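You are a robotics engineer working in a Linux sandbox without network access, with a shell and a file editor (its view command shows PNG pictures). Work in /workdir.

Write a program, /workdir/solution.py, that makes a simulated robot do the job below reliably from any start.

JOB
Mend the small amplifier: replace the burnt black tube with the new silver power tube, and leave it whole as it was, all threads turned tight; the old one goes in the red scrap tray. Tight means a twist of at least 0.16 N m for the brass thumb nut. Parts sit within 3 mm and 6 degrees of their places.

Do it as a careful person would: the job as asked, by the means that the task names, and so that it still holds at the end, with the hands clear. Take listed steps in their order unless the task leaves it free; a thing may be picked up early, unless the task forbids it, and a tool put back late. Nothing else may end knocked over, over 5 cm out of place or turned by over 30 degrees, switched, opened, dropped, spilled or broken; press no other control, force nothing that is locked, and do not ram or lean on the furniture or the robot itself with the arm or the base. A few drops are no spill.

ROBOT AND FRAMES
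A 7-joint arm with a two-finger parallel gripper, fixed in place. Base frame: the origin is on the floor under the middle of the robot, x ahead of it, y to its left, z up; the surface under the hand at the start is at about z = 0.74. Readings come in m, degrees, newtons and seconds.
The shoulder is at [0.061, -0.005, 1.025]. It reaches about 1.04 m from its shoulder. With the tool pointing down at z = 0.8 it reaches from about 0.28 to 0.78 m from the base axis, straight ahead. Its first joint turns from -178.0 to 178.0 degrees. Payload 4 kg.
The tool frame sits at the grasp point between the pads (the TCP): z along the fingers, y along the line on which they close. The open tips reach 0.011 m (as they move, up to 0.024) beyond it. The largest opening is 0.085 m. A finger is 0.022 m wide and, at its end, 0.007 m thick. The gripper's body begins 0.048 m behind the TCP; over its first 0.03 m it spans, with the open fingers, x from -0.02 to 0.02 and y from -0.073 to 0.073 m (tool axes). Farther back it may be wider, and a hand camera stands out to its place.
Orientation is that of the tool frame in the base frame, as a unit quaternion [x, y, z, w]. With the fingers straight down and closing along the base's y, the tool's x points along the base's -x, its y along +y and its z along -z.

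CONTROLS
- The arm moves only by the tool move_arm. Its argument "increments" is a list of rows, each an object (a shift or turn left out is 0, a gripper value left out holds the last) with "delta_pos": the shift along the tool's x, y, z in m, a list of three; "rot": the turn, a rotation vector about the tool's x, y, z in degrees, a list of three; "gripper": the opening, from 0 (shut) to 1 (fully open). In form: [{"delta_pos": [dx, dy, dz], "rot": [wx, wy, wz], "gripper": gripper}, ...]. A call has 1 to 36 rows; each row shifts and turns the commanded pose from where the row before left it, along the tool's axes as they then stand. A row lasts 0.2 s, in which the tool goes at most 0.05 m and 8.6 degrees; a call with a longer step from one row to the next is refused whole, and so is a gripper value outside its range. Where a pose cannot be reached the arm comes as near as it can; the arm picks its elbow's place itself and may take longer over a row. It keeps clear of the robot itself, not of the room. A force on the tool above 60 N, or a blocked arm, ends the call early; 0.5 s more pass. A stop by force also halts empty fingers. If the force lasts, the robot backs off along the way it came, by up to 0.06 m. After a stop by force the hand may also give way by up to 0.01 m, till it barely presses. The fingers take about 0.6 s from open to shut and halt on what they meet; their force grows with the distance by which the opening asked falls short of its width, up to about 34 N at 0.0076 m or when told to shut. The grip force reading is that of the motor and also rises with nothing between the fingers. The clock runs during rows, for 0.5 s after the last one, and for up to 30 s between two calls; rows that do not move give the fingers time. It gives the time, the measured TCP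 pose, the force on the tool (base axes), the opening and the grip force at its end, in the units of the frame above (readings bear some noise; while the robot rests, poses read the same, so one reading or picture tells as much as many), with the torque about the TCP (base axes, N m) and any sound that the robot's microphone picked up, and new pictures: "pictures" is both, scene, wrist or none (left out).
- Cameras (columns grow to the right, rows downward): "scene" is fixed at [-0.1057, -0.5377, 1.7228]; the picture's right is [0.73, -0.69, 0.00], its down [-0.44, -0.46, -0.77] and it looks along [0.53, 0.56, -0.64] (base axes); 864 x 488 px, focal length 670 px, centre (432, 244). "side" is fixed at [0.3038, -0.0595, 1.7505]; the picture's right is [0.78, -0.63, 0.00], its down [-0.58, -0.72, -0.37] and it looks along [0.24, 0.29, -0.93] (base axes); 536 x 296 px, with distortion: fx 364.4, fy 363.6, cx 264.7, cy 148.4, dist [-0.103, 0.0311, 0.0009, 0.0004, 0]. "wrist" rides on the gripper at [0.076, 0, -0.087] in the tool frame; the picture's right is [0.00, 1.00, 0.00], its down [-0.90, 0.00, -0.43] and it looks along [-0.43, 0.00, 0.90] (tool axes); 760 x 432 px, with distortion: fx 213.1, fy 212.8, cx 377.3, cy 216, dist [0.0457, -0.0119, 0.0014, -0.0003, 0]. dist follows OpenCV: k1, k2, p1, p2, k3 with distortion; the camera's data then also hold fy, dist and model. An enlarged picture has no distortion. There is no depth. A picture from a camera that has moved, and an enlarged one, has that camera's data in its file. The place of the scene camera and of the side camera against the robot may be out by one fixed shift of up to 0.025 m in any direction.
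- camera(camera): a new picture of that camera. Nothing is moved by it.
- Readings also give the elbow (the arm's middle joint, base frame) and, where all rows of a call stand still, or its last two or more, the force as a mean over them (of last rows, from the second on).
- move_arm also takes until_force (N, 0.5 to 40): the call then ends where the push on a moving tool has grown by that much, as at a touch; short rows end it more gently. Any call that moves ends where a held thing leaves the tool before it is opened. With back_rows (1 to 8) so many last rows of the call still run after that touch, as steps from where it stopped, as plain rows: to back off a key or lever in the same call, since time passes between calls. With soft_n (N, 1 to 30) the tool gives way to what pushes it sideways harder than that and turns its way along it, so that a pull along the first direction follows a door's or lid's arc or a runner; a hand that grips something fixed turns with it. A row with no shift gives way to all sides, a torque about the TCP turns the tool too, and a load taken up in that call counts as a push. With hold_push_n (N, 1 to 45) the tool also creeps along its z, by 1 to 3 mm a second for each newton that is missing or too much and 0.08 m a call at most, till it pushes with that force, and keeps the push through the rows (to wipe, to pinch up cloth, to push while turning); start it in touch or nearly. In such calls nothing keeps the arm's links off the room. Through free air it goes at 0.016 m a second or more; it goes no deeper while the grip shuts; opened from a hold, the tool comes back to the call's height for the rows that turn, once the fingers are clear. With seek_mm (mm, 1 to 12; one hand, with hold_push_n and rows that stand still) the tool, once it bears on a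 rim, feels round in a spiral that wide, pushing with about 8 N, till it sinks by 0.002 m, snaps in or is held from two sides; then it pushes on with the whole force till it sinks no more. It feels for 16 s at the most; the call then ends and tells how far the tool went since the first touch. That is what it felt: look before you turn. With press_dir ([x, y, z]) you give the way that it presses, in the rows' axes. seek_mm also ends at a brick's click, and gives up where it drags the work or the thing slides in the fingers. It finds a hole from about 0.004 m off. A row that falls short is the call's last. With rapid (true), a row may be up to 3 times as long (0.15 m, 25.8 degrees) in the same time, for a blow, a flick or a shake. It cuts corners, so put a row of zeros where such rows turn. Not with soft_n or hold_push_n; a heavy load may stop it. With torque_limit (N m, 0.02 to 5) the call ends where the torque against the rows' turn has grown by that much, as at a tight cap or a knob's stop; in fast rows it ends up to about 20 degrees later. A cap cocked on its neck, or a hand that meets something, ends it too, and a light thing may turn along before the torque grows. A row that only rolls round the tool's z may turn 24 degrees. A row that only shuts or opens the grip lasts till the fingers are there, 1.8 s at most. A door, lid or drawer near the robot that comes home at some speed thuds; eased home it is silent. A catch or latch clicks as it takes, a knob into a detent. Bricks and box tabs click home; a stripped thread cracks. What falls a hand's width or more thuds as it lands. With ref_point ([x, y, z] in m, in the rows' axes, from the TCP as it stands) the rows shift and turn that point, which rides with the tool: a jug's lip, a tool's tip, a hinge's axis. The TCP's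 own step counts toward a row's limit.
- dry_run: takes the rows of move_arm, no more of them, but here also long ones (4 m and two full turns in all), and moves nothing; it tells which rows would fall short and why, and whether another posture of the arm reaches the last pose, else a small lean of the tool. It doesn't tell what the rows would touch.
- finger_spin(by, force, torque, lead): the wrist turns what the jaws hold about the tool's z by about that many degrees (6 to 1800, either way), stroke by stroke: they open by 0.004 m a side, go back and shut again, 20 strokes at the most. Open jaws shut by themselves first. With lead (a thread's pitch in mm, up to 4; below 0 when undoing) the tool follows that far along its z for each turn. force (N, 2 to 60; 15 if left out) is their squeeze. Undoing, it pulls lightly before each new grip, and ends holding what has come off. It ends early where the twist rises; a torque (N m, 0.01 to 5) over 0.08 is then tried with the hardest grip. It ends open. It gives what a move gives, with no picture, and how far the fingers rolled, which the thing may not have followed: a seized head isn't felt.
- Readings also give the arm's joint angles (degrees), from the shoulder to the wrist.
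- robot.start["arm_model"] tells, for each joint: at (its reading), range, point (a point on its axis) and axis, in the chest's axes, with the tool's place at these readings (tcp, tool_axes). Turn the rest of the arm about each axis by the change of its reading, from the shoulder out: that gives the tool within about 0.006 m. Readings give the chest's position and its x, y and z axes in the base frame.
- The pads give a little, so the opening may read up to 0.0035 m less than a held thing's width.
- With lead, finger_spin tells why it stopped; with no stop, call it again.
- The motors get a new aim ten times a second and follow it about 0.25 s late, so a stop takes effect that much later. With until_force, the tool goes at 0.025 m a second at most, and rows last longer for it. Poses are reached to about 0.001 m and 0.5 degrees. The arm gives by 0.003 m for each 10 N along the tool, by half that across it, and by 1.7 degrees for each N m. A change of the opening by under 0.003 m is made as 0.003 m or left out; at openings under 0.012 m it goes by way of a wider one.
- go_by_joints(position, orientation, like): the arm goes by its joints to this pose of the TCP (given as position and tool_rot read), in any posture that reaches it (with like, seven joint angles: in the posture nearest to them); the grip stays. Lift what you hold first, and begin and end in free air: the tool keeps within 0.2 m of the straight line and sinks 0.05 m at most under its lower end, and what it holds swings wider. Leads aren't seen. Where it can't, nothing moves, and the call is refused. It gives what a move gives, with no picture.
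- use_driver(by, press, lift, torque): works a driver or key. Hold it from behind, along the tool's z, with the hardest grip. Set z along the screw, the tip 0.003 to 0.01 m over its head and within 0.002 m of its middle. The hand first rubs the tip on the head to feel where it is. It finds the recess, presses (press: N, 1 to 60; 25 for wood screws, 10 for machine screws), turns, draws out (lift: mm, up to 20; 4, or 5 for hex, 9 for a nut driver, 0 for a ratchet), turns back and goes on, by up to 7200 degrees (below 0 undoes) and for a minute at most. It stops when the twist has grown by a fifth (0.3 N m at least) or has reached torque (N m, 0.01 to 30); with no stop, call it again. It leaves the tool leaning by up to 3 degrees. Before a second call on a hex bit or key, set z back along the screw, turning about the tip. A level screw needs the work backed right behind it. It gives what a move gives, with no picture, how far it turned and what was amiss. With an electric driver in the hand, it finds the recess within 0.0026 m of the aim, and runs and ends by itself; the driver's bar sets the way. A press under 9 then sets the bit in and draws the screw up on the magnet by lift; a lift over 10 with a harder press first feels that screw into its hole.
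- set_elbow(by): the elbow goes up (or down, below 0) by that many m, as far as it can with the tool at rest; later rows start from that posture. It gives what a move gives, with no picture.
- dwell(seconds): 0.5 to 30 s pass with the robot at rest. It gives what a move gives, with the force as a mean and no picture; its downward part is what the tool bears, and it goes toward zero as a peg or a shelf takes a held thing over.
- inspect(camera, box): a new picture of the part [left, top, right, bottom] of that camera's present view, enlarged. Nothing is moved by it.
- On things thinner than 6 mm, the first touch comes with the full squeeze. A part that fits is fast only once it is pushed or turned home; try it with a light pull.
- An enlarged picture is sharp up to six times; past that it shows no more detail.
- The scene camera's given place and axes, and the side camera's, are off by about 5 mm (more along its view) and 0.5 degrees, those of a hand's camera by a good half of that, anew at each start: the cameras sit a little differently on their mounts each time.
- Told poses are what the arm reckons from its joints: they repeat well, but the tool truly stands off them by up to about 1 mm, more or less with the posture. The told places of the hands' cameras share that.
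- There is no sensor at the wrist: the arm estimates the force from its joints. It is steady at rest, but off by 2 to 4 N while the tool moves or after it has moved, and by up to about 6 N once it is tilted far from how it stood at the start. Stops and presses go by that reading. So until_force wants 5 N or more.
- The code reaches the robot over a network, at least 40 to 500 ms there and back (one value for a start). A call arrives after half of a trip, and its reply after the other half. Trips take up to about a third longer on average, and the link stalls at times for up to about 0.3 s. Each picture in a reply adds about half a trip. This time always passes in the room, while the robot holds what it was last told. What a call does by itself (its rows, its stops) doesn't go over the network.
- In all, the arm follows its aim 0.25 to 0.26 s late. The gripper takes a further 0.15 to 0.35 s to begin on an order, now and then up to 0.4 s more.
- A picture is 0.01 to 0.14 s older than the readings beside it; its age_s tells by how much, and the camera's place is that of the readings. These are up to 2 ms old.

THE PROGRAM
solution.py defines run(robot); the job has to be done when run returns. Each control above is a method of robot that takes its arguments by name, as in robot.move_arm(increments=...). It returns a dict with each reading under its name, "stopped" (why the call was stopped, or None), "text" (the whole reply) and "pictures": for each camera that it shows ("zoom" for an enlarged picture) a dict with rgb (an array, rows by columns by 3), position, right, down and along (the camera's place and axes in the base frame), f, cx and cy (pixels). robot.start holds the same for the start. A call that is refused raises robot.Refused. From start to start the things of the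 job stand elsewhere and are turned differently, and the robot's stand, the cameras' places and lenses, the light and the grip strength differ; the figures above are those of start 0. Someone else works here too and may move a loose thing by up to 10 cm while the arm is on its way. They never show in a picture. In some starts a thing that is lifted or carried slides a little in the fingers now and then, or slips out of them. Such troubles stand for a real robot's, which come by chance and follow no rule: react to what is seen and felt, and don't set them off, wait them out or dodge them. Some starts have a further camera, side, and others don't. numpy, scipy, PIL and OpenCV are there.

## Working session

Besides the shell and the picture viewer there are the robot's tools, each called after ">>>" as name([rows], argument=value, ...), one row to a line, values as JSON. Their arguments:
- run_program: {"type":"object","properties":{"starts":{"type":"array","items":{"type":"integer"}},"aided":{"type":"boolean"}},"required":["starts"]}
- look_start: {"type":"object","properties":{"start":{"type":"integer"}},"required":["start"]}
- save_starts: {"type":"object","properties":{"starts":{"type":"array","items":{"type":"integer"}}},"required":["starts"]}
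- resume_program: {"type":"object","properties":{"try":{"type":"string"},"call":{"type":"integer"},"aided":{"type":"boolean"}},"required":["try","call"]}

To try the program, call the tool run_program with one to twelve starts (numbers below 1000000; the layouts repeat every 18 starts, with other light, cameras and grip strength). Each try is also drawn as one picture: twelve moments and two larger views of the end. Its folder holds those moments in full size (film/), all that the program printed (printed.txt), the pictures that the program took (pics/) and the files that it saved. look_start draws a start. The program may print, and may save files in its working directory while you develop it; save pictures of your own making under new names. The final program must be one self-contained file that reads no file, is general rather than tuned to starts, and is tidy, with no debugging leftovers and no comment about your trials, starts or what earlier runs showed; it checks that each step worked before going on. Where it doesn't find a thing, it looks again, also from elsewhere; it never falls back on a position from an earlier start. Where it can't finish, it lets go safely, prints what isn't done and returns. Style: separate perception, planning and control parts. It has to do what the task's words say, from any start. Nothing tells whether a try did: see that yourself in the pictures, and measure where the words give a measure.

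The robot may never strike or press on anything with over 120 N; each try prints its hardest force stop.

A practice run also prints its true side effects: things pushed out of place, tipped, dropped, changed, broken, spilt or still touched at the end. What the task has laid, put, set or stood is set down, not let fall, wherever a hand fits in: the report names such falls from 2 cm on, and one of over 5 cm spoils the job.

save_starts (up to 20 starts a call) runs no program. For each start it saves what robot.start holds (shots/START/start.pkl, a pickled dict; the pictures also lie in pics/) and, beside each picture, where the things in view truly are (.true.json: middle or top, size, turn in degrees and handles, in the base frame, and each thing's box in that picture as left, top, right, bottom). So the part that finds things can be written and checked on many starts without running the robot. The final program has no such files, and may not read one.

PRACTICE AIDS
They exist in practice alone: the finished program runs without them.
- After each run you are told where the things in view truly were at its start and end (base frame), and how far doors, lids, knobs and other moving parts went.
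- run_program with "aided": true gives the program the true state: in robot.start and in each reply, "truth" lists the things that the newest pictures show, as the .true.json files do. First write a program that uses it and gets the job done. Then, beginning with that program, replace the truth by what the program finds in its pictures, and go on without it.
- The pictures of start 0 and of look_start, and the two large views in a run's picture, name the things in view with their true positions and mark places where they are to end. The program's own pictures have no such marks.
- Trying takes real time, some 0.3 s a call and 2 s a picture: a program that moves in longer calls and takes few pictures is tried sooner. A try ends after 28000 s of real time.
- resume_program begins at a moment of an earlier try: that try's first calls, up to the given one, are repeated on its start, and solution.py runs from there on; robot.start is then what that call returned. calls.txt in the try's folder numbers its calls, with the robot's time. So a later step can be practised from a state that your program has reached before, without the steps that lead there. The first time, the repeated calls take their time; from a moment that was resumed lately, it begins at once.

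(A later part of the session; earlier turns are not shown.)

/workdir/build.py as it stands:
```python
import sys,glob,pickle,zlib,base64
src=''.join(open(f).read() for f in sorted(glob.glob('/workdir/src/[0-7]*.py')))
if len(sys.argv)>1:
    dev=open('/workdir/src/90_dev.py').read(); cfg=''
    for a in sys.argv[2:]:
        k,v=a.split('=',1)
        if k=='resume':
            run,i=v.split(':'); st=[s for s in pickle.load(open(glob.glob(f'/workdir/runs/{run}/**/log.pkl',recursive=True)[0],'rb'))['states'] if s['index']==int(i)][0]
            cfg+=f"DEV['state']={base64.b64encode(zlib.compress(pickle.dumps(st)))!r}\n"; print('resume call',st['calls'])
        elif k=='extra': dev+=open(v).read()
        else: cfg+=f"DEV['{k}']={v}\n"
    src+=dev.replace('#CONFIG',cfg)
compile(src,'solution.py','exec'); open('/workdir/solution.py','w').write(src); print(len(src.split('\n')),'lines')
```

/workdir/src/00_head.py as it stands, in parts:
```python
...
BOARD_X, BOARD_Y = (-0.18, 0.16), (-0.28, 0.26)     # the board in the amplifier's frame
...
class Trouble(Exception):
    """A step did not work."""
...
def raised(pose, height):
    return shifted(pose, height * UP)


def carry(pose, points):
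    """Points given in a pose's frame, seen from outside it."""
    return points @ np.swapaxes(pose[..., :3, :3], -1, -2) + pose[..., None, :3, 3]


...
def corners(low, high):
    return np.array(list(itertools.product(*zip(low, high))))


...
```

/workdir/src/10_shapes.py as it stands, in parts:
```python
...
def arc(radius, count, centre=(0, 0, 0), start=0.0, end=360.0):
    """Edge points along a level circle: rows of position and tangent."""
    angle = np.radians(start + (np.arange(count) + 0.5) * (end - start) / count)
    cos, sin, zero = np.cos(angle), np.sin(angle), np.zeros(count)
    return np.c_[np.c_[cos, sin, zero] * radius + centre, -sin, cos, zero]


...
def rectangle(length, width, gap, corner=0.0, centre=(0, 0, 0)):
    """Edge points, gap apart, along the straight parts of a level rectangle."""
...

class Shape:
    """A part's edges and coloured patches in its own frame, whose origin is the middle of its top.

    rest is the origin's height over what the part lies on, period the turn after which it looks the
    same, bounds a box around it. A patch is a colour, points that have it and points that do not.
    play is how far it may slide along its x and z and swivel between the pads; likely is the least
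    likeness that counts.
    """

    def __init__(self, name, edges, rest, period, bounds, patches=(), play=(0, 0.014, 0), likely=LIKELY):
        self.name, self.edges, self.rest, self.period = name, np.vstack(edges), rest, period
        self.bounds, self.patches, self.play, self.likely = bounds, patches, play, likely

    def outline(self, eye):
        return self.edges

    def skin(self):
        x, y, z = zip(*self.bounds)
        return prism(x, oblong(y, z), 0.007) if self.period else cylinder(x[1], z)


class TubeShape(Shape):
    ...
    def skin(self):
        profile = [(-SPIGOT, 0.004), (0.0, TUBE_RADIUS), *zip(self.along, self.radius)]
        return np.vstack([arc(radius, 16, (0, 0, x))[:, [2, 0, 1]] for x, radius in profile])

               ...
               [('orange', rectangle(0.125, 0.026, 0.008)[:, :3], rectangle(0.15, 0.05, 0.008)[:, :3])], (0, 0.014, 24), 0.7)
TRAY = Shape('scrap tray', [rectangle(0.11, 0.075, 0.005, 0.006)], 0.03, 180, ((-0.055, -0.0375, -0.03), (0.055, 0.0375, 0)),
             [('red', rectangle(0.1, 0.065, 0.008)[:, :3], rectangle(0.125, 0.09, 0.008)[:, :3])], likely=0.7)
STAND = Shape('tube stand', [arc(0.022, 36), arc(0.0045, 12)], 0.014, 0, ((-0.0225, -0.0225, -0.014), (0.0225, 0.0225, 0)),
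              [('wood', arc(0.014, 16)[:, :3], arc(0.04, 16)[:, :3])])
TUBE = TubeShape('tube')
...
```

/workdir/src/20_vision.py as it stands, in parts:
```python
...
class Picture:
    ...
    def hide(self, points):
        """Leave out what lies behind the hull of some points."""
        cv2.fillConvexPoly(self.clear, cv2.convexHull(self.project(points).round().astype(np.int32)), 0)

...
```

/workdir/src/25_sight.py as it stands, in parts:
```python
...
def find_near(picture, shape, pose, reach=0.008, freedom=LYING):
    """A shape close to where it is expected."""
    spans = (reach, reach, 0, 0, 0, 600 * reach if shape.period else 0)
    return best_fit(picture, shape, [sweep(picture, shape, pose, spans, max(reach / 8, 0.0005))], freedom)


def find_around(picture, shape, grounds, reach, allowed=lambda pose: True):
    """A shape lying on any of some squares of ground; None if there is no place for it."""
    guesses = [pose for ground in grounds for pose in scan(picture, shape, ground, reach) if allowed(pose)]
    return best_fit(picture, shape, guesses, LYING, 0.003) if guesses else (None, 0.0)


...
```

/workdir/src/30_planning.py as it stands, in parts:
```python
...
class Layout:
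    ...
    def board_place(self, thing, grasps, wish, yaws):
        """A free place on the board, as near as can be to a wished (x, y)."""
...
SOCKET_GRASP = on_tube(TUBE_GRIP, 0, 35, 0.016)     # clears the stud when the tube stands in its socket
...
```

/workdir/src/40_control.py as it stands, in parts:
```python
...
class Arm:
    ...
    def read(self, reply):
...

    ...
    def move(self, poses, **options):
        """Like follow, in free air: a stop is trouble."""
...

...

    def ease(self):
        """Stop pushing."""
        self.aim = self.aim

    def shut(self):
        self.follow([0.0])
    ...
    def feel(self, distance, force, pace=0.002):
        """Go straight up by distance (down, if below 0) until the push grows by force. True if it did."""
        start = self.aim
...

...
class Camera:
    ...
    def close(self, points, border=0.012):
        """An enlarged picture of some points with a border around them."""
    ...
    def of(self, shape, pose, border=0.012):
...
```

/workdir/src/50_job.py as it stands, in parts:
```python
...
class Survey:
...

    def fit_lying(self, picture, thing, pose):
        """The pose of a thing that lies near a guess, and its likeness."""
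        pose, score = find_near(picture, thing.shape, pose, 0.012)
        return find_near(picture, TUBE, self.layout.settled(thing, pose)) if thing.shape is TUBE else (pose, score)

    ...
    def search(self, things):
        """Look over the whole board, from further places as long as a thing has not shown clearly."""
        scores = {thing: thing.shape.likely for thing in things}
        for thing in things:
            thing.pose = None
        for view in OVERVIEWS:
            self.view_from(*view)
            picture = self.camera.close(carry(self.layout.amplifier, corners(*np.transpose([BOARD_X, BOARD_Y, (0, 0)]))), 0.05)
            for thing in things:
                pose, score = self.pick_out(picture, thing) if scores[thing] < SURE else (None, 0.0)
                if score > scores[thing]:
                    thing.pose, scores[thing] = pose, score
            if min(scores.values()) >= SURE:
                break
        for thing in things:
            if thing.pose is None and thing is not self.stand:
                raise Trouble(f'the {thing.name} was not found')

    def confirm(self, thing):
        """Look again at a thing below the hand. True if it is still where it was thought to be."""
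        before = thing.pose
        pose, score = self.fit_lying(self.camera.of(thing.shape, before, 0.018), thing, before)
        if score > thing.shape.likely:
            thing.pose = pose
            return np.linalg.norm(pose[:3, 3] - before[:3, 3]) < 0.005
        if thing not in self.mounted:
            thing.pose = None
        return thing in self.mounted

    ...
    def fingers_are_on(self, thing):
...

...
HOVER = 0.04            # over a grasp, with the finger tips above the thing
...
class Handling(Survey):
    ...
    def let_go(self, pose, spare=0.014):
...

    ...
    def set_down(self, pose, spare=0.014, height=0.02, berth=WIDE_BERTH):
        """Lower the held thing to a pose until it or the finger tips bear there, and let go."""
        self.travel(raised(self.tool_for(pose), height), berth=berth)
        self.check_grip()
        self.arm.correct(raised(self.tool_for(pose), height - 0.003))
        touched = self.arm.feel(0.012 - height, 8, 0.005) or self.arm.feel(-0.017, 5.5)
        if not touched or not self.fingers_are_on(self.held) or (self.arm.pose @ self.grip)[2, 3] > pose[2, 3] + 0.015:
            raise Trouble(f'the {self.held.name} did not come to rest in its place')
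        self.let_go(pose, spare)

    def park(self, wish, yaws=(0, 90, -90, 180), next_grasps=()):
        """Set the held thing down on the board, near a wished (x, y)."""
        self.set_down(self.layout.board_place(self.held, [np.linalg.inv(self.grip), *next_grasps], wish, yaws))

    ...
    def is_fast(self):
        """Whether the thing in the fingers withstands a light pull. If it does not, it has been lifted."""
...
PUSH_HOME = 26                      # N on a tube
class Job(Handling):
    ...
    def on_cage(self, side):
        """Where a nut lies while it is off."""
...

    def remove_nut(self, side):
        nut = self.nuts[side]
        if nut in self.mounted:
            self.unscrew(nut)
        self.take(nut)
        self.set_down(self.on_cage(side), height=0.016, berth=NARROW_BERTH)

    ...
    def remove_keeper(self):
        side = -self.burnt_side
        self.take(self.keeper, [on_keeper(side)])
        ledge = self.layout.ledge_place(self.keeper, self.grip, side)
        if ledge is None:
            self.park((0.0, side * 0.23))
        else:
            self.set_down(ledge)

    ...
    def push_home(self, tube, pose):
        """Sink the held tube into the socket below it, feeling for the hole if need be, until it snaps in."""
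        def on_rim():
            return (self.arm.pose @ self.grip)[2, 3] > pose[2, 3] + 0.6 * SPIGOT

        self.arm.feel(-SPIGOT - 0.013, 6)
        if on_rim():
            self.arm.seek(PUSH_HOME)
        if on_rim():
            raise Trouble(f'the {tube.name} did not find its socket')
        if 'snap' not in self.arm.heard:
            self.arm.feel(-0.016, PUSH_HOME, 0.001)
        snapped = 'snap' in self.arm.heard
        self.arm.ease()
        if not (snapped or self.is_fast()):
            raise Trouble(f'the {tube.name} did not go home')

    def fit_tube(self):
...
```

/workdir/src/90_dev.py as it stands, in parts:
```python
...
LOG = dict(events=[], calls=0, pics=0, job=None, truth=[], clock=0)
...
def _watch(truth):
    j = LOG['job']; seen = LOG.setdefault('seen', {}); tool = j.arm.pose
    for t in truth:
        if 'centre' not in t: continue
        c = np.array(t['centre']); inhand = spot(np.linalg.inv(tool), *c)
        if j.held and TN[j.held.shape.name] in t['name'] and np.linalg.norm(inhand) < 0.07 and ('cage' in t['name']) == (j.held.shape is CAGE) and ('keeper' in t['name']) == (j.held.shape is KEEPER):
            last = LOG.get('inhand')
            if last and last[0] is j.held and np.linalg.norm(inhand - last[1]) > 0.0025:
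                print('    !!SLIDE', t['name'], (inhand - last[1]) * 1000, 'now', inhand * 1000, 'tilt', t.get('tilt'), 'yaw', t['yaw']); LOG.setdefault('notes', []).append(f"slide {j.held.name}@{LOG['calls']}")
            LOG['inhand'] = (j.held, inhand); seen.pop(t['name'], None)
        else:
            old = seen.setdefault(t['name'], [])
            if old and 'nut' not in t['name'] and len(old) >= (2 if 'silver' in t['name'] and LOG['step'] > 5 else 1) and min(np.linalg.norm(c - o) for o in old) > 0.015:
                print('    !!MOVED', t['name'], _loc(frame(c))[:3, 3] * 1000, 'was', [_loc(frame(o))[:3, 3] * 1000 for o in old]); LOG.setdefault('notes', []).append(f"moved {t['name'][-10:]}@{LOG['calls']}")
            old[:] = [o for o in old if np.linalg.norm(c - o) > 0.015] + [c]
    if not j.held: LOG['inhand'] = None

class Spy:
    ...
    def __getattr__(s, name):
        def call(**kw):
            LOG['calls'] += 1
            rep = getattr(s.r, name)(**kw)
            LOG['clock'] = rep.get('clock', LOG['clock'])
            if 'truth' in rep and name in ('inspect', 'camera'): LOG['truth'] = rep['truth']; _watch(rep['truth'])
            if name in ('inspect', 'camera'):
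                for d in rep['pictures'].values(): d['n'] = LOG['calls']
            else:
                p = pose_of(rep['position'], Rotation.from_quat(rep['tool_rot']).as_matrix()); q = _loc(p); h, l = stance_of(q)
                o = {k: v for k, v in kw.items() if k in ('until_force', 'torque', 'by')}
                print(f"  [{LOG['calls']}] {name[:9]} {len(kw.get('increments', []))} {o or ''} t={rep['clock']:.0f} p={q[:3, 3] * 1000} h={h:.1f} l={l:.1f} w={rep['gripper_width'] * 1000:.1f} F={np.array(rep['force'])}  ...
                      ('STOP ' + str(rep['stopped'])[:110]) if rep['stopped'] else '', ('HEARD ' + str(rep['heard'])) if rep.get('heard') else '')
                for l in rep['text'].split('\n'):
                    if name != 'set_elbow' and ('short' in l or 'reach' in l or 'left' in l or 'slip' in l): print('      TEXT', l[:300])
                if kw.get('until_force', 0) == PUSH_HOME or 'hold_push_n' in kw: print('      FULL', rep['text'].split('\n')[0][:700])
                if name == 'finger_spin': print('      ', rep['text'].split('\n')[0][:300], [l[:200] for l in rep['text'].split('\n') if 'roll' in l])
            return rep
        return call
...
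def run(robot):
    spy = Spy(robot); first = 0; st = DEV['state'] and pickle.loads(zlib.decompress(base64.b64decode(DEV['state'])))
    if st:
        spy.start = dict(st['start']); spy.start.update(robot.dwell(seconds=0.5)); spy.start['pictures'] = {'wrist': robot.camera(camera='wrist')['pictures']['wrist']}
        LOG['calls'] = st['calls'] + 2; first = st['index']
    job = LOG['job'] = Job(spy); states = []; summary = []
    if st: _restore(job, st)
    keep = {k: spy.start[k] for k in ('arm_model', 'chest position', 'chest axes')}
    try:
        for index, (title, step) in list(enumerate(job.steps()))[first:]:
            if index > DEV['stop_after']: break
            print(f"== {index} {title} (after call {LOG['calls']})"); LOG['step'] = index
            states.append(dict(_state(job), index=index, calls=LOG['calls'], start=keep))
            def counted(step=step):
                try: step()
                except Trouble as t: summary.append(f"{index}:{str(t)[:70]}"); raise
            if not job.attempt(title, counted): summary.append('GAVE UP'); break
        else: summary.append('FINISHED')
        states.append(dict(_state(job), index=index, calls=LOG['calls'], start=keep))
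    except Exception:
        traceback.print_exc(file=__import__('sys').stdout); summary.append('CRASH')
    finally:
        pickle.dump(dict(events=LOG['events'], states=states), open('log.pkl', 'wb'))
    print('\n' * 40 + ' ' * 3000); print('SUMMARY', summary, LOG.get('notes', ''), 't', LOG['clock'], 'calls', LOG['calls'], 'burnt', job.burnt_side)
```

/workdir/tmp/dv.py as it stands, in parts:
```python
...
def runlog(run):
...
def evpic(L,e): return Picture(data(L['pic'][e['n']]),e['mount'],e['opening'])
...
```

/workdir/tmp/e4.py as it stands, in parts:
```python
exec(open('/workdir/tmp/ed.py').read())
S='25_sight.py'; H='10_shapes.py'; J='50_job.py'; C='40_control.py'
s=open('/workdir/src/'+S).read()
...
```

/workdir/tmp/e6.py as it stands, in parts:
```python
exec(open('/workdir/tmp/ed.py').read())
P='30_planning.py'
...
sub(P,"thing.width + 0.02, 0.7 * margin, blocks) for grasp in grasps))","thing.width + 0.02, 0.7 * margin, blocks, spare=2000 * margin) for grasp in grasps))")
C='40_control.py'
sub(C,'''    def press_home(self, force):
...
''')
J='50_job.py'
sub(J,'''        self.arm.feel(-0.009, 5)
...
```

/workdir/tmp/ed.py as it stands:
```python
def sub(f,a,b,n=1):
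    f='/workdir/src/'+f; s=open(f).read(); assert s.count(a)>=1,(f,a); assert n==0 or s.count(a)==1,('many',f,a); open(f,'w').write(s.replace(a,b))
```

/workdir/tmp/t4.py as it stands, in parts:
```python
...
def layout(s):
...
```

>>> resume_program(try="016_start11", call=193, aided=true)

```text
start 11: the program ran to its end; ended at 511 s after 40 calls; force stops 0; side effects: none; picture: runs/017_start11/film.png
truly, at the start (base frame, m): tube cage middle [0.359, -0.465, 0.843], turned -135.0 degrees; silver power tube middle [0.108, -0.56, 0.763], turned -99.0 degrees; brass thumb nut middle [0.4, -0.424, 0.895], turned -135.0 degrees; brass thumb nut middle [0.318, -0.506, 0.895], turned -135.0 degrees; scrap top [0.241, -0.612, 0.751], turned -46.0 degrees; fret wax bottle middle [0.501, -0.182, 0.766], turned -135.0 degrees; fretboard oil bottle middle [0.554, -0.235, 0.78], turned -135.0 degrees
truly, at the end (base frame, m): tube keeper bar middle [0.413, -0.371, 0.801], turned -145.0 degrees; tube cage middle [0.387, -0.254, 0.793], turned -135.0 degrees; silver power tube middle [0.378, -0.448, 0.84], turned -135.0 degrees; silver power tube middle [0.341, -0.485, 0.84], turned -106.0 degrees; brass thumb nut middle [0.407, -0.233, 0.845], turned -109.0 degrees; brass thumb nut middle [0.368, -0.273, 0.845], turned -94.0 degrees; burnt black tube middle [0.243, -0.609, 0.766], turned 50.0 degrees; scrap top [0.241, -0.612, 0.751], turned -46.0 degrees; amplifier chassis middle [0.376, -0.482, 0.823], turned -135.0 degrees; blue job board middle [0.345, -0.466, 0.75], turned -135.0 degrees; red scrap tray middle [0.241, -0.612, 0.762], turned -46.0 degrees; amplifier leaflet middle [0.527, -0.68, 0.873], turned -135.0 degrees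; fretboard oil bottle middle [0.554, -0.235, 0.78], turned -135.0 degrees; string cleaner bottle middle [0.603, -0.285, 0.782], turned -135.0 degrees; fret wax bottle middle [0.501, -0.182, 0.766], turned -135.0 degrees; guitar polish bottle middle [0.656, -0.338, 0.79], turned -135.0 degrees
                                                                                                                                                                                                                                                                                                                                                                                                                                                                                                                                                                                                                                                                                                                                                                                                                                                                                                                                                                                                                                                                                                                                                                                                                                                                                                                                                                                                                                                                                                                                                                                                                                                                                                                                                                                                                                                                                                                                                                                                                                                                                                                                                                                         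                                                                                                                                                                                                                                                                                                                                                                   
SUMMARY []  t 511.2 calls 233 burnt -1
```

```bash
cd /workdir; grep -v "^ *$" runs/017_start11/printed.txt | tail -14 | sed -E 's/ +/ /g; s/Tz=[-0-9.]+ j=\[[^]]*\]//' | cut -c1-800
```

```text
 <222> find_in_fingers tube s=1.19 [-109.8 -107.4 26.7] yaw -135.8 el -1.5 moved [-0. 0.6 -0. -0. -0. -0.3] TRUE d=[1.8 0.8 0.4] yaw 92.0 tilt 92 cpu 0.5
 [223] move_arm 33 t=492 p=[ 1.1 -38.6 217.8] h=90.4 l=-54.6 w=29.2 F=[1.6 0.9 1.9]  
 <224> find_in_fingers tube s=0.85 [ 2. -25.9 173.6] yaw 146.9 el 89.6 moved [ 0.9 -1.7 -0. 0. 0. 0.8] TRUE d=[ 0.6 -0.6 -0.4] yaw -105.0 tilt 0 cpu 0.4
 [225] move_arm 1 t=494 p=[ -0.5 -39.1 217.8] h=89.9 l=-54.9 w=29.2 F=[ 2.3 -0.3 1.2]  
 [226] move_arm 17 {'until_force': 8} t=498 p=[ -0.6 -39.7 137.5] h=90.0 l=-54.9 w=29.2 F=[ 2.5 -0.9 2.6]  
 [227] move_arm 1 t=499 p=[ -1.3 -38.9 134.1] h=89.8 l=-54.7 w=29.2 F=[ 2.6 -0.6 1.9]  
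 [228] move_arm 1 t=500 p=[ -0.6 -38. 133.1] h=90.0 l=-54.7 w=29.2 F=[ 2.4 -0.1 1.8]  
 [229] move_arm 1 t=501 p=[ -1.4 -39.3 132.2] h=90.0 l=-54.7 w=29.2 F=[2.9 0.2 2.1]  
 [230] move_arm 1 t=502 p=[ -0.5 -39.2 129.9] h=89.9 l=-54.7 w=29.2 F=[3. 0.3 1.8]  
 [231] move_arm 13 {'until_force': 6} t=506 p=[ -0.1 -38.9 108.1] h=89.9 l=-54.7 w=29.2 F=[ 1.9 -0.3 3.1]  STOP stopped in row 13: the force on the tool changed by as much as was asked; the commanded pose now lies on the r 
 [232] move_arm 16 {'until_force': 26} t=510 p=[ -0.1 -39.5 106.7] h=90.0 l=-55.2 w=29.2 F=[-1.2 3.9 26.1]  HEARD snap
 FULL clock: 509.5
 [233] move_arm 1 t=511 p=[ -0.1 -39.5 106.6] h=90.0 l=-55.1 w=40.8 F=[1.4 0.6 2. ]  
SUMMARY [] t 511.2 calls 233 burnt -1
```

```bash
cd /workdir; cat > tmp/t8.py <<'EOF'
exec(open('/workdir/tmp/dv.py').read())
def variant(corner):
    edges=[rectangle(0.11,0.075,0.005,0.006)]
    if corner: edges+=[arc(0.006,5,(sx*0.049,sy*0.0315,0),a,a+90) for sx,sy,a in ((1,1,0),(-1,1,90),(-1,-1,180),(1,-1,270))]
    return Shape('scrap tray',edges,0.03,180,TRAY.bounds,[('red', rectangle(0.106, 0.071, 0.008,0.004)[:, :3], rectangle(0.119, 0.084, 0.008)[:, :3])] if corner else TRAY.patches,likely=.7)
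V=variant(True)
for run in sorted(glob.glob('runs/016_*'))+sorted(glob.glob('runs/015_*')):
    L=runlog(run[5:]); E=[e for e in L['events'] if e['shape']=='scrap tray' and e['step']==8 and e['f']=='find_near'][:4]
    for e in E:
        t=[t for t in e['truth'] if t['name']=='red scrap tray']
        if not t: continue
        c=np.array(t[0]['centre']); R=e['pose'][:3,:3].T
        pic=evpic(L,e); grip=np.linalg.inv(SOCKET_GRASP); pic.hide(carry(e['tool']@grip,TUBE.skin()))
        out=[(e['pose'],e['score'])]+[find_near(pic,s,e['args'][0],0.012) for s in (TRAY,V)]
        print(run[5:],e['n'],*[f"| {s:.2f} {(R@(p[:3,3]-c)*1e3)[:2].round(1)}" for p,s in out])
EOF
python3 tmp/t8.py
```

```text
016_start10 184 | 1.04 [ 2.6 -0.5] | 1.38 [ 1.  -0.5] | 1.35 [ 1.  -0.5]
016_start11 184 | 0.97 [ 1.6 -0. ] | 1.27 [ 1.6 -0. ] | 1.28 [ 1.6 -0. ]
016_start12 184 | 0.84 [ 5.6 -0.2] | 1.40 [-0.1 -0.2] | 1.40 [-1.9 -0.1]
016_start13 185 | 1.07 [-0.1 -1.3] | 1.36 [-1.  -1.5] | 1.35 [-0.9 -1.5]
016_start14 185 | 1.08 [ 1.2 -0.8] | 1.42 [-1.3 -0.8] | 1.40 [-1.3 -0.8]
016_start26 184 | 1.20 [-4.5 -1.1] | 1.41 [-4.5 -1.1] | 1.37 [-0.8 -1.2]
016_start26 187 | 1.01 [ 1.3 -0.9] | 1.23 [-0.8 -1.3] | 1.27 [-0.8 -1.3]
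016_start26 189 | 1.07 [-4.6 -1.6] | 1.31 [-4.6 -1.6] | 1.26 [-0.7 -1.6]
016_start26 191 | 0.96 [ 1.9 -1.4] | 1.23 [-0.9 -1.5] | 1.27 [-0.9 -1.4]
016_start28 184 | 1.08 [ 3.1 -0.6] | 1.36 [ 0.5 -0.5] | 1.35 [ 0.5 -0.5]
016_start29 184 | 1.06 [0.6 0.7] | 1.37 [0.6 0.7] | 1.36 [0.5 0.7]
016_start30 184 | 1.10 [ 4.7 -2.1] | 1.34 [ 2.1 -2.1] | 1.34 [ 2.1 -2.1]
016_start31 191 | 1.11 [-0.8 -0.4] | 1.36 [-0.8 -0.4] | 1.35 [-0.8 -0.4]
016_start32 185 | 1.13 [-0.5 -0.9] | 1.40 [ 1.2 -0.9] | 1.41 [-0.5 -0.9]
016_start32 188 | 1.03 [-0.6 -1.1] | 1.37 [-0.6 -1.1] | 1.36 [-0.6 -1.1]
016_start8 184 | 1.06 [ 0.7 -0. ] | 1.41 [-4.9 -0. ] | 1.36 [-1. -0.]
015_start1 169 | 1.13 [ 3.2 -0.3] | 1.40 [-2.3 -0.4] | 1.38 [ 1.6 -0.3]
015_start2 169 | 0.97 [1.1 0.2] | 1.37 [0.3 0.2] | 1.38 [0.3 0.2]
015_start26 168 | 1.12 [ 0.7 -1.1] | 1.40 [-0.9 -1.1] | 1.40 [-0.9 -1.1]
015_start3 168 | 1.08 [-2.8 -1. ] | 1.39 [ 3.9 -1. ] | 1.38 [ 1.3 -1. ]
015_start3 171 | 1.04 [-3.7 -1.3] | 1.40 [-3.7 -1.3] | 1.24 [ 1.1 -1.3]
```

```bash
cd /workdir; cat > tmp/e7.py <<'EOF'
exec(open('/workdir/tmp/ed.py').read())
sub('10_shapes.py','''TRAY = Shape('scrap tray', [rectangle(0.11, 0.075, 0.005, 0.006)], 0.03, 180, ((-0.055, -0.0375, -0.03), (0.055, 0.0375, 0)),
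             [('red', rectangle(0.1, 0.065, 0.008)[:, :3], rectangle(0.125, 0.09, 0.008)[:, :3])], likely=0.7)
''','''TRAY = Shape('scrap tray', [rectangle(0.11, 0.075, 0.005, 0.006), roundings(0.11, 0.075, 0.006)], 0.03, 180,
             ((-0.055, -0.0375, -0.03), (0.055, 0.0375, 0)),
             [('red', rectangle(0.106, 0.071, 0.008, 0.004)[:, :3], rectangle(0.119, 0.084, 0.008)[:, :3])], likely=0.7)
''')
sub('10_shapes.py','''class Shape:
''','''def roundings(length, width, radius):
    """Edge points along the rounded corners of a level rectangle."""
    centres = [(x * (length / 2 - radius), y * (width / 2 - radius), 0) for x, y in ((1, 1), (-1, 1), (-1, -1), (1, -1))]
    return np.vstack([arc(radius, 5, centre, 90 * index, 90 * index + 90) for index, centre in enumerate(centres)])


class Shape:
''')
C='40_control.py'
sub(C,'''    def ease(self):
        """Stop pushing."""
        self.aim = self.aim

''','')
J='50_job.py'
sub(J,'''            self.arm.feel(-0.016, PUSH_HOME, 0.001)
        snapped = 'snap' in self.arm.heard
        self.arm.ease()
        if not (snapped or self.is_fast()):
            raise Trouble(f'the {tube.name} did not go home')
''','''            self.arm.feel(-0.025, PUSH_HOME, 0.001)
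        if 'snap' not in self.arm.heard:
            self.arm.move([self.arm.pose])
            if not self.is_fast():
                raise Trouble(f'the {tube.name} did not go home')
''')
sub(J,'''    def fit_lying(self, picture, thing, pose):
''','''    def past_load(self, picture):
        """A picture without the held thing and what it hides."""
        if self.held:
            picture.hide(carry(self.arm.pose @ self.grip, self.held.skin))
        return picture

    def fit_lying(self, picture, thing, pose):
''')
sub(J,"picture = self.camera.close(carry(self.layout.amplifier, corners(*np.transpose([BOARD_X, BOARD_Y, (0, 0)]))), 0.05)",
"board = carry(self.layout.amplifier, corners(*np.transpose([BOARD_X, BOARD_Y, (0, 0)])))\n            picture = self.past_load(self.camera.close(board, 0.05))")
sub(J,"self.fit_lying(self.camera.of(thing.shape, before, 0.018), thing, before)","self.fit_lying(self.past_load(self.camera.of(thing.shape, before, 0.018)), thing, before)")
EOF
python3 tmp/e7.py; cat > tmp/t9.py <<'EOF'
exec(open('/workdir/tmp/dv.py').read())
for run in sorted(glob.glob('runs/016_*'))+sorted(glob.glob('runs/015_*')):
    L=runlog(run[5:]); 
    for e in [e for e in L['events'] if e['shape']=='scrap tray' and e['f']=='find_around']:
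        t=[t for t in e['truth'] if t['name']=='red scrap tray']
        c=np.array(t[0]['centre']) if t else np.zeros(3); R=e['pose'][:3,:3].T
        out=[(e['pose'],e['score']),find_around(evpic(L,e),TRAY,*e['args'])]
        print(run[5:],e['n'],*[f"| {s:.2f} {(R@(p[:3,3]-c)*1e3)[:2].round(1)}" for p,s in out])
EOF
python3 tmp/t9.py
```

```text
016_start10 19 | 1.45 [ 1.4 -3.3] | 1.37 [ 1.4 -0.8]
016_start11 19 | 1.48 [1.6 3.2] | 1.40 [1.6 3.2]
016_start12 19 | 1.41 [2.5 0.2] | 1.34 [-0.5 -0.9]
016_start13 19 | 1.35 [ 0.2 -2.3] | 1.30 [ 0.2 -2.4]
016_start14 19 | 1.35 [ 3.1 -0.7] | 1.33 [ 0.4 -0.7]
016_start26 19 | 1.46 [ 3.1 -0.9] | 1.35 [ 0.2 -0.9]
016_start28 19 | 1.40 [ 1.3 -2. ] | 1.36 [ 1.3 -2. ]
016_start29 19 | 1.44 [-0.5  1.4] | 1.35 [-0.5  1.4]
016_start30 19 | 1.45 [ 5.5 -0.3] | 1.33 [ 2.5 -0.3]
016_start31 19 | 1.33 [-1.3 -0.6] | 1.28 [-1.3 -0.6]
016_start32 19 | 1.29 [ 4.6 -1.8] | 1.31 [ 1.5 -1.7]
016_start8 19 | 1.44 [ 1.9 -0.5] | 1.35 [-0.7 -0.5]
015_start1 19 | 1.44 [ 3.7 -0.9] | 1.36 [ 1.  -0.9]
015_start2 19 | 1.38 [3.1 0.3] | 1.32 [0.4 0.3]
015_start26 19 | 1.45 [ 3.3 -1.4] | 1.34 [ 0.4 -1.4]
015_start3 19 | 1.45 [ 4.3 -0.3] | 1.36 [ 1.5 -0.3]
```

```bash
cd /workdir; cat > tmp/e8.py <<'EOF'
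exec(open('/workdir/tmp/ed.py').read())
J='50_job.py'
sub(J,'''        """Lower the held thing to a pose until it or the finger tips bear there, and let go."""
''','''        """Lower the held thing to a pose, or until it or the finger tips bear there, let go and draw back."""
''')
sub(J,'''        touched = self.arm.feel(0.012 - height, 8, 0.005) or self.arm.feel(-0.017, 5.5)
        if not touched or not self.fingers_are_on(self.held) or (self.arm.pose @ self.grip)[2, 3] > pose[2, 3] + 0.015:
            raise Trouble(f'the {self.held.name} did not come to rest in its place')
        self.let_go(pose, spare)
''','''        if not self.arm.feel(0.012 - height, 8, 0.005):
            self.arm.feel(-0.013, 5.5)
        if not self.fingers_are_on(self.held) or (self.arm.pose @ self.grip)[2, 3] > pose[2, 3] + 0.015:
            raise Trouble(f'the {self.held.name} did not come to rest in its place')
        self.let_go(pose, spare)
        self.arm.move([raised(self.arm.aim, HOVER)], pace=0.02)

    def lay(self, pose, **options):
        """Set the held thing down and see where it has come to lie."""
        thing = self.held
        self.set_down(pose, **options)
        self.confirm(thing)
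        if thing.pose is None:
            raise Trouble(f'the {thing.name} does not lie where it was set down')
''')
sub(J,"        self.set_down(self.layout.board_place(","        self.lay(self.layout.board_place(")
sub(J,"        self.set_down(self.on_cage(side),","        self.lay(self.on_cage(side),")
sub(J,"            self.set_down(ledge)","            self.lay(ledge)")
D='90_dev.py'
sub(D,"""if last and last[0] is j.held and np.linalg.norm(inhand - last[1]) > 0.0025:""","""if last and last[0] is j.held and 0.0025 < np.linalg.norm(inhand - last[1]) < 0.03 and LOG['calls'] - last[2] < 12:""")
sub(D,"LOG['inhand'] = (j.held, inhand)","LOG['inhand'] = (j.held, inhand, LOG['calls'])")
sub(D,"if old and 'nut' not in t['name'] and","if old and 'nut' not in t['name'] and not ('silver' in t['name'] and abs(c[2] - 0.84) < 0.002) and")
sub(D,"                if kw.get('until_force', 0) == PUSH_HOME or 'hold_push_n' in kw: print('      FULL', rep['text'].split('\\n')[0][:700])\n","                if rep.get('heard'): LOG.setdefault('notes', []).append(f\"{str(rep['heard'])[:20]}@{LOG['calls']}\")\n")
sub(D,"print('\\n' * 40 + ' ' * 3000)","print('\\n' * 40 + ' ' * 3000)")
EOF
python3 tmp/e8.py; python3 build.py dev
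```

```text
1796 lines
```

>>> run_program(starts=[26,31,14,16,17,33,34,35,36,37,38,39], aided=true)

```text
start 26: the program ran to its end; ended at 838 s after 437 calls; force stops 0; side effects: none; picture: runs/018_start26/film.png
truly, at the start (base frame, m): tube cage middle [0.583, -0.125, 0.843], turned -90.0 degrees; silver power tube middle [0.458, -0.285, 0.763], turned 28.0 degrees; brass thumb nut middle [0.583, -0.067, 0.895], turned -90.0 degrees; brass thumb nut middle [0.583, -0.183, 0.895], turned -90.0 degrees; scrap top [0.643, -0.335, 0.751], turned -90.0 degrees; fret wax bottle middle [0.483, 0.175, 0.766], turned -90.0 degrees
truly, at the end (base frame, m): tube cage middle [0.584, -0.125, 0.843], turned -91.0 degrees; silver power tube middle [0.585, -0.152, 0.84], turned -108.0 degrees; brass thumb nut middle [0.585, -0.068, 0.895], turned -83.0 degrees; brass thumb nut middle [0.585, -0.184, 0.895], turned -71.0 degrees; burnt black tube middle [0.641, -0.333, 0.766], turned 174.0 degrees; scrap top [0.644, -0.336, 0.751], turned -90.0 degrees; amplifier chassis middle [0.607, -0.126, 0.823], turned -90.0 degrees; blue job board middle [0.574, -0.136, 0.75], turned -90.0 degrees; red scrap tray middle [0.644, -0.336, 0.762], turned -90.0 degrees; fretboard oil bottle middle [0.558, 0.175, 0.78], turned -90.0 degrees; fret wax bottle middle [0.483, 0.175, 0.766], turned -90.0 degrees; amplifier leaflet middle [0.853, -0.135, 0.873], turned -90.0 degrees; string cleaner bottle middle [0.628, 0.175, 0.782], turned -90.0 degrees
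                                                                                                                                                                                                                                                                                                                                                                                                                                                                                                                                                                                                                                                                                                                                                                                                                                                                                                                                                                                                                                                                                                                                                                                                                                                                                                                                                                                                                                                                                                                                                                                                                                                                                                                                                                                                                                                                                                                                                                                                                                                                                                                                                                                                                                                                                                                                                                                                                                                                                                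   
SUMMARY ['FINISHED'] ['slide keeper bar@177', 'pop@190', 'snap@241'] t 837.5 calls 437 burnt -1

start 31: the program ran to its end; ended at 1014 s after 451 calls; force stops 0; side effects: none; picture: runs/018_start31/film.png
truly, at the start (base frame, m): tube cage middle [0.465, -0.501, 0.843], turned -135.0 degrees; silver power tube middle [0.3, -0.529, 0.763], turned -60.0 degrees; brass thumb nut middle [0.506, -0.46, 0.895], turned -135.0 degrees; brass thumb nut middle [0.424, -0.542, 0.895], turned -135.0 degrees; scrap top [0.262, -0.666, 0.751], turned 133.0 degrees; fret wax bottle middle [0.607, -0.218, 0.766], turned -135.0 degrees; fretboard oil bottle middle [0.66, -0.271, 0.78], turned -135.0 degrees
truly, at the end (base frame, m): tube cage middle [0.468, -0.502, 0.843], turned -135.0 degrees; silver power tube middle [0.449, -0.521, 0.84], turned -165.0 degrees; brass thumb nut middle [0.509, -0.461, 0.895], turned -125.0 degrees; brass thumb nut middle [0.426, -0.543, 0.895], turned -126.0 degrees; burnt black tube middle [0.263, -0.667, 0.766], turned 49.0 degrees; scrap top [0.264, -0.667, 0.751], turned 133.0 degrees; amplifier chassis middle [0.483, -0.518, 0.823], turned -135.0 degrees; blue job board middle [0.453, -0.502, 0.75], turned -135.0 degrees; red scrap tray middle [0.264, -0.667, 0.762], turned 133.0 degrees; fretboard oil bottle middle [0.66, -0.271, 0.78], turned -135.0 degrees; fret wax bottle middle [0.607, -0.218, 0.766], turned -135.0 degrees; amplifier leaflet middle [0.649, -0.698, 0.873], turned -135.0 degrees; string cleaner bottle middle [0.709, -0.32, 0.782], turned -135.0 degrees
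                                                                                                                                                                                                                                                                                                                                                                                                                                                                                                                                                                                                                                                                                                                                                                                                                                                                                                                                                                                                                                                                                                                                                                                                                                                                                                                                                                                                                                                                                                                                                                                                                                                                                                                                                                                                                                                                                                                                                                                                                                                                                                                                                                                                                                                                                                                                                                                                                                              
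SUMMARY ['9:the arm was stopped: stopped in row 5: the held thing left the tool; t', 'FINISHED'] ['pop@191', 'snap@255'] t 1013.5 calls 451 burnt -1

start 14: the program ran to its end; ended at 925 s after 470 calls; force stops 0; side effects: none; picture: runs/018_start14/film.png
truly, at the start (base frame, m): tube cage middle [0.501, -0.465, 0.843], turned -135.0 degrees; silver power tube middle [0.265, -0.477, 0.762], turned -4.0 degrees; brass thumb nut middle [0.542, -0.424, 0.895], turned -135.0 degrees; brass thumb nut middle [0.46, -0.506, 0.895], turned -135.0 degrees; scrap top [0.336, -0.63, 0.751], turned -125.0 degrees
truly, at the end (base frame, m): tube cage middle [0.501, -0.467, 0.843], turned 45.0 degrees; brass thumb nut middle [0.46, -0.508, 0.895], turned 48.0 degrees; brass thumb nut middle [0.542, -0.426, 0.895], turned 61.0 degrees; burnt black tube middle [0.335, -0.63, 0.766], turned -28.0 degrees; scrap top [0.337, -0.631, 0.751], turned -126.0 degrees; amplifier chassis middle [0.517, -0.482, 0.823], turned -135.0 degrees; blue job board middle [0.487, -0.466, 0.75], turned -135.0 degrees; red scrap tray middle [0.337, -0.631, 0.762], turned -126.0 degrees; fretboard oil bottle middle [0.695, -0.235, 0.78], turned -135.0 degrees; fret wax bottle middle [0.642, -0.182, 0.766], turned -135.0 degrees; amplifier leaflet middle [0.684, -0.663, 0.873], turned -135.0 degrees; string cleaner bottle middle [0.745, -0.285, 0.782], turned -135.0 degrees
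                                                                                                                                                                                                                                                                                                                                                                                                                                                                                                                                                                                                                                                                                                                                                                                                                                                                                                                                                                                                                                                                                                                                                                                                                                                                                                                                                                                                                                                                                                                                                                                                                                                                                                                                                                                                                                                                                                                                                                                                                                                                                                                                                                                                                                                                                                                                                                 
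SUMMARY ['11:the arm was stopped: stopped in row 5: the held thing left the tool; t', '12:the arm was stopped: stopped in row 1: the held thing left the tool; t', 'FINISHED'] ['pop@190', 'snap@238'] t 924.7 calls 470 burnt -1

start 16: the program ran to its end; ended at 918 s after 441 calls; force stops 0; side effects: none; picture: runs/018_start16/film.png
truly, at the start (base frame, m): tube cage middle [0.633, -0.025, 0.843], turned -90.0 degrees; silver power tube middle [0.472, -0.224, 0.763], turned 117.0 degrees; brass thumb nut middle [0.633, 0.033, 0.895], turned -90.0 degrees; brass thumb nut middle [0.633, -0.083, 0.895], turned -90.0 degrees; scrap top [0.633, -0.258, 0.751], turned -34.0 degrees
truly, at the end (base frame, m): tube cage middle [0.632, -0.027, 0.843], turned -91.0 degrees; silver power tube middle [0.631, -0.052, 0.84], turned -69.0 degrees; brass thumb nut middle [0.632, 0.032, 0.895], turned -77.0 degrees; brass thumb nut middle [0.631, -0.084, 0.895], turned -78.0 degrees; burnt black tube middle [0.629, -0.261, 0.766], turned -131.0 degrees; scrap top [0.632, -0.259, 0.751], turned -34.0 degrees; amplifier chassis middle [0.654, -0.026, 0.823], turned -90.0 degrees; blue job board middle [0.622, -0.036, 0.75], turned -90.0 degrees; red scrap tray middle [0.632, -0.259, 0.762], turned -34.0 degrees; fretboard oil bottle middle [0.608, 0.275, 0.78], turned -90.0 degrees; fret wax bottle middle [0.533, 0.275, 0.766], turned -90.0 degrees; amplifier leaflet middle [0.903, -0.035, 0.873], turned -90.0 degrees; string cleaner bottle middle [0.678, 0.275, 0.782], turned -90.0 degrees
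                                                                                                                                                                                                                                                                                                                                                                                                                                                                                                                                                                                                                                                                                                                                                                                                                                                                                                                                                                                                                                                                                                                                                                                                                                                                                                                                                                                                                                                                                                                                                                                                                                                                                                                                                                                                                                                                                                                                                                                                                                                                                                                                                                                                                                                                                                                                                                                                                                                                                                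                           
SUMMARY ['FINISHED'] ['pop@190', 'snap@243'] t 918.1 calls 441 burnt -1

start 17: the program ran to its end; ended at 848 s after 440 calls; force stops 0; side effects: none; picture: runs/018_start17/film.png
truly, at the start (base frame, m): tube cage middle [0.633, 0.075, 0.843], turned -90.0 degrees; silver power tube middle [0.532, 0.059, 0.763], turned -46.0 degrees; brass thumb nut middle [0.633, 0.133, 0.895], turned -90.0 degrees; brass thumb nut middle [0.633, 0.017, 0.895], turned -90.0 degrees; scrap top [0.625, -0.141, 0.751], turned 91.0 degrees
truly, at the end (base frame, m): tube cage middle [0.633, 0.076, 0.843], turned -90.0 degrees; silver power tube middle [0.633, 0.05, 0.84], turned -63.0 degrees; brass thumb nut middle [0.634, 0.134, 0.895], turned -73.0 degrees; brass thumb nut middle [0.633, 0.018, 0.895], turned -76.0 degrees; burnt black tube middle [0.622, -0.138, 0.766], turned 174.0 degrees; scrap top [0.626, -0.14, 0.751], turned 91.0 degrees; amplifier chassis middle [0.656, 0.076, 0.823], turned -90.0 degrees; blue job board middle [0.624, 0.066, 0.75], turned -90.0 degrees; red scrap tray middle [0.626, -0.14, 0.762], turned 91.0 degrees; fretboard oil bottle middle [0.608, 0.375, 0.78], turned -90.0 degrees; fret wax bottle middle [0.533, 0.375, 0.766], turned -90.0 degrees; amplifier leaflet middle [0.903, 0.065, 0.873], turned -90.0 degrees; string cleaner bottle middle [0.678, 0.375, 0.782], turned -90.0 degrees
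                                                                                                                                                                                                                                                                                                                                                                                                                                                                                                                                                                                                                                                                                                                                                                                                                                                                                                                                                                                                                                                                                                                                                                                                                                                                                                                                                                                                                                                                                                                                                                                                                                                                                                                                                                                                                                                                                                                                                                                                                                                                                                                                                                                                                                                                                                                                                                                                                                                                                                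                           
SUMMARY ['FINISHED'] ['pop@190', 'snap@241'] t 848.2 calls 440 burnt -1

start 33: the program ran to its end; ended at 960 s after 443 calls; force stops 0; side effects: none; picture: runs/018_start33/film.png
truly, at the start (base frame, m): tube cage middle [0.683, 0.025, 0.843], turned -90.0 degrees; silver power tube middle [0.661, -0.19, 0.763], turned -49.0 degrees; brass thumb nut middle [0.683, 0.083, 0.895], turned -90.0 degrees; brass thumb nut middle [0.683, -0.033, 0.895], turned -90.0 degrees; scrap top [0.743, -0.185, 0.751], turned -90.0 degrees; fret wax bottle middle [0.583, 0.325, 0.766], turned -90.0 degrees; fretboard oil bottle middle [0.658, 0.325, 0.78], turned -90.0 degrees
truly, at the end (base frame, m): tube cage middle [0.684, 0.026, 0.843], turned -90.0 degrees; silver power tube middle [0.683, 0.0, 0.84], turned -71.0 degrees; brass thumb nut middle [0.683, 0.084, 0.895], turned -73.0 degrees; brass thumb nut middle [0.683, -0.032, 0.895], turned -85.0 degrees; burnt black tube middle [0.743, -0.181, 0.767], turned 169.0 degrees; scrap top [0.743, -0.184, 0.751], turned -90.0 degrees; amplifier chassis middle [0.705, 0.026, 0.823], turned -90.0 degrees; blue job board middle [0.673, 0.016, 0.75], turned -90.0 degrees; red scrap tray middle [0.743, -0.184, 0.762], turned -90.0 degrees; fretboard oil bottle middle [0.658, 0.325, 0.78], turned -90.0 degrees; fret wax bottle middle [0.583, 0.325, 0.766], turned -90.0 degrees; amplifier leaflet middle [0.953, 0.015, 0.873], turned -90.0 degrees; string cleaner bottle middle [0.728, 0.325, 0.782], turned -90.0 degrees
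                                                                                                                                                                                                                                                                                                                                                                                                                                                                                                                                                                                                                                                                                                                                                                                                                                                                                                                                                                                                                                                                                                                                                                                                                                                                                                                                                                                                                                                                                                                                                                                                                                                                                                                                                                                                                                                                                                                                                                                                                                                                                                                                                                                                                                                                                                                                                                                                                                                                                             
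SUMMARY ['5:the cage did not come up', 'FINISHED'] ['pop@201', 'snap@249'] t 959.7 calls 443 burnt -1

start 34: the program ran to its end; ended at 703 s after 259 calls; force stops 0; side effects: am tube1 broken; picture: runs/018_start34/film.png
truly, at the start (base frame, m): tube cage middle [0.633, -0.025, 0.843], turned -90.0 degrees; silver power tube middle [0.472, -0.224, 0.763], turned 117.0 degrees; brass thumb nut middle [0.633, 0.033, 0.895], turned -90.0 degrees; brass thumb nut middle [0.633, -0.083, 0.895], turned -90.0 degrees; scrap top [0.633, -0.258, 0.751], turned -34.0 degrees; red scrap tray middle [0.633, -0.258, 0.762], turned -34.0 degrees
truly, at the end (base frame, m): tube keeper bar middle [0.606, 0.08, 0.801], turned -100.0 degrees; tube cage middle [0.504, 0.145, 0.793], turned -90.0 degrees; silver power tube middle [0.632, 0.0, 0.84], turned -90.0 degrees; silver power tube middle [9.425, -8.709, -59.987], turned -171.0 degrees; brass thumb nut middle [0.501, 0.173, 0.845], turned -74.0 degrees; brass thumb nut middle [0.502, 0.116, 0.845], turned -75.0 degrees; burnt black tube middle [0.632, -0.254, 0.766], turned 63.0 degrees; scrap top [0.633, -0.259, 0.751], turned -34.0 degrees; amplifier chassis middle [0.655, -0.026, 0.823], turned -90.0 degrees; blue job board middle [0.623, -0.036, 0.75], turned -90.0 degrees; fret wax bottle middle [0.533, 0.275, 0.766], turned -90.0 degrees; fretboard oil bottle middle [0.608, 0.275, 0.78], turned -90.0 degrees; string cleaner bottle middle [0.678, 0.275, 0.782], turned -90.0 degrees; red scrap tray middle [0.633, -0.259, 0.762], turned -34.0 degrees; guitar polish bottle middle [0.753, 0.275, 0.79], turned -90.0 degrees; amplifier leaflet middle [0.903, -0.035, 0.873], turned -90.0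 degrees
                                                                                                                                                                                                                                                                                                                                                                                                                                                                                                                                                                                                                                                                                                                                                                                                                                                                                                                                                                                                                                                                                                                                                                                                                                                                                                                                                                                                                                                                                                                                                                                                                                                                                                                                                                                                                                                                                                                                                                                                                                                                                                                                                                                                                                                                                                         
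SUMMARY ['5:the cage did not come up', '9:the silver tube was not found', '9:the silver tube was not found', '9:the silver tube was not found', '9:the silver tube was not found', 'GAVE UP'] ['crash@28', 'moved power tube@77', 'slide cage@169', 'pop@201'] t 702.4 calls 259 burnt -1

start 35: the program ran to its end; ended at 883 s after 434 calls; force stops 0; side effects: none; picture: runs/018_start35/film.png
truly, at the start (base frame, m): tube cage middle [0.633, 0.075, 0.843], turned -90.0 degrees; silver power tube middle [0.532, 0.059, 0.763], turned -46.0 degrees; brass thumb nut middle [0.633, 0.133, 0.895], turned -90.0 degrees; brass thumb nut middle [0.633, 0.017, 0.895], turned -90.0 degrees; scrap top [0.625, -0.141, 0.751], turned 91.0 degrees
truly, at the end (base frame, m): tube cage middle [0.636, 0.075, 0.843], turned -90.0 degrees; silver power tube middle [0.635, 0.049, 0.84], turned -50.0 degrees; brass thumb nut middle [0.636, 0.133, 0.895], turned -71.0 degrees; brass thumb nut middle [0.635, 0.017, 0.895], turned -79.0 degrees; burnt black tube middle [0.624, -0.139, 0.766], turned 174.0 degrees; scrap top [0.627, -0.141, 0.751], turned 91.0 degrees; amplifier chassis middle [0.658, 0.075, 0.823], turned -90.0 degrees; blue job board middle [0.625, 0.065, 0.75], turned -90.0 degrees; red scrap tray middle [0.627, -0.141, 0.762], turned 91.0 degrees; fretboard oil bottle middle [0.608, 0.375, 0.78], turned -90.0 degrees; fret wax bottle middle [0.533, 0.375, 0.766], turned -90.0 degrees; amplifier leaflet middle [0.903, 0.065, 0.873], turned -90.0 degrees; string cleaner bottle middle [0.678, 0.375, 0.782], turned -90.0 degrees
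                                                                                                                                                                                                                                                                                                                                                                                                                                                                                                                                                                                                                                                                                                                                                                                                                                                                                                                                                                                                                                                                                                                                                                                                                                                                                                                                                                                                                                                                                                                                                                                                                                                                                                                                                                                                                                                                                                                                                                                                                                                                                                                                                                                                                                                                                                                                                                                                                                                                                                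                           
SUMMARY ['FINISHED'] ['pop@190', 'snap@241'] t 882.8 calls 434 burnt -1

start 36: the program ran to its end; ended at 851 s after 448 calls; force stops 0; side effects: none; picture: runs/018_start36/film.png
truly, at the start (base frame, m): tube cage middle [0.583, 0.225, 0.843], turned -90.0 degrees; silver power tube middle [0.455, -0.024, 0.763], turned 160.0 degrees; brass thumb nut middle [0.583, 0.283, 0.895], turned -90.0 degrees; brass thumb nut middle [0.583, 0.167, 0.895], turned -90.0 degrees; scrap top [0.443, 0.16, 0.751], turned 134.0 degrees; red scrap tray middle [0.443, 0.16, 0.762], turned 134.0 degrees; amplifier chassis middle [0.606, 0.225, 0.823], turned -90.0 degrees; blue job board middle [0.573, 0.215, 0.75], turned -90.0 degrees; fret wax bottle middle [0.483, 0.525, 0.766], turned -90.0 degrees; fretboard oil bottle middle [0.558, 0.525, 0.78], turned -90.0 degrees; string cleaner bottle middle [0.628, 0.525, 0.782], turned -90.0 degrees
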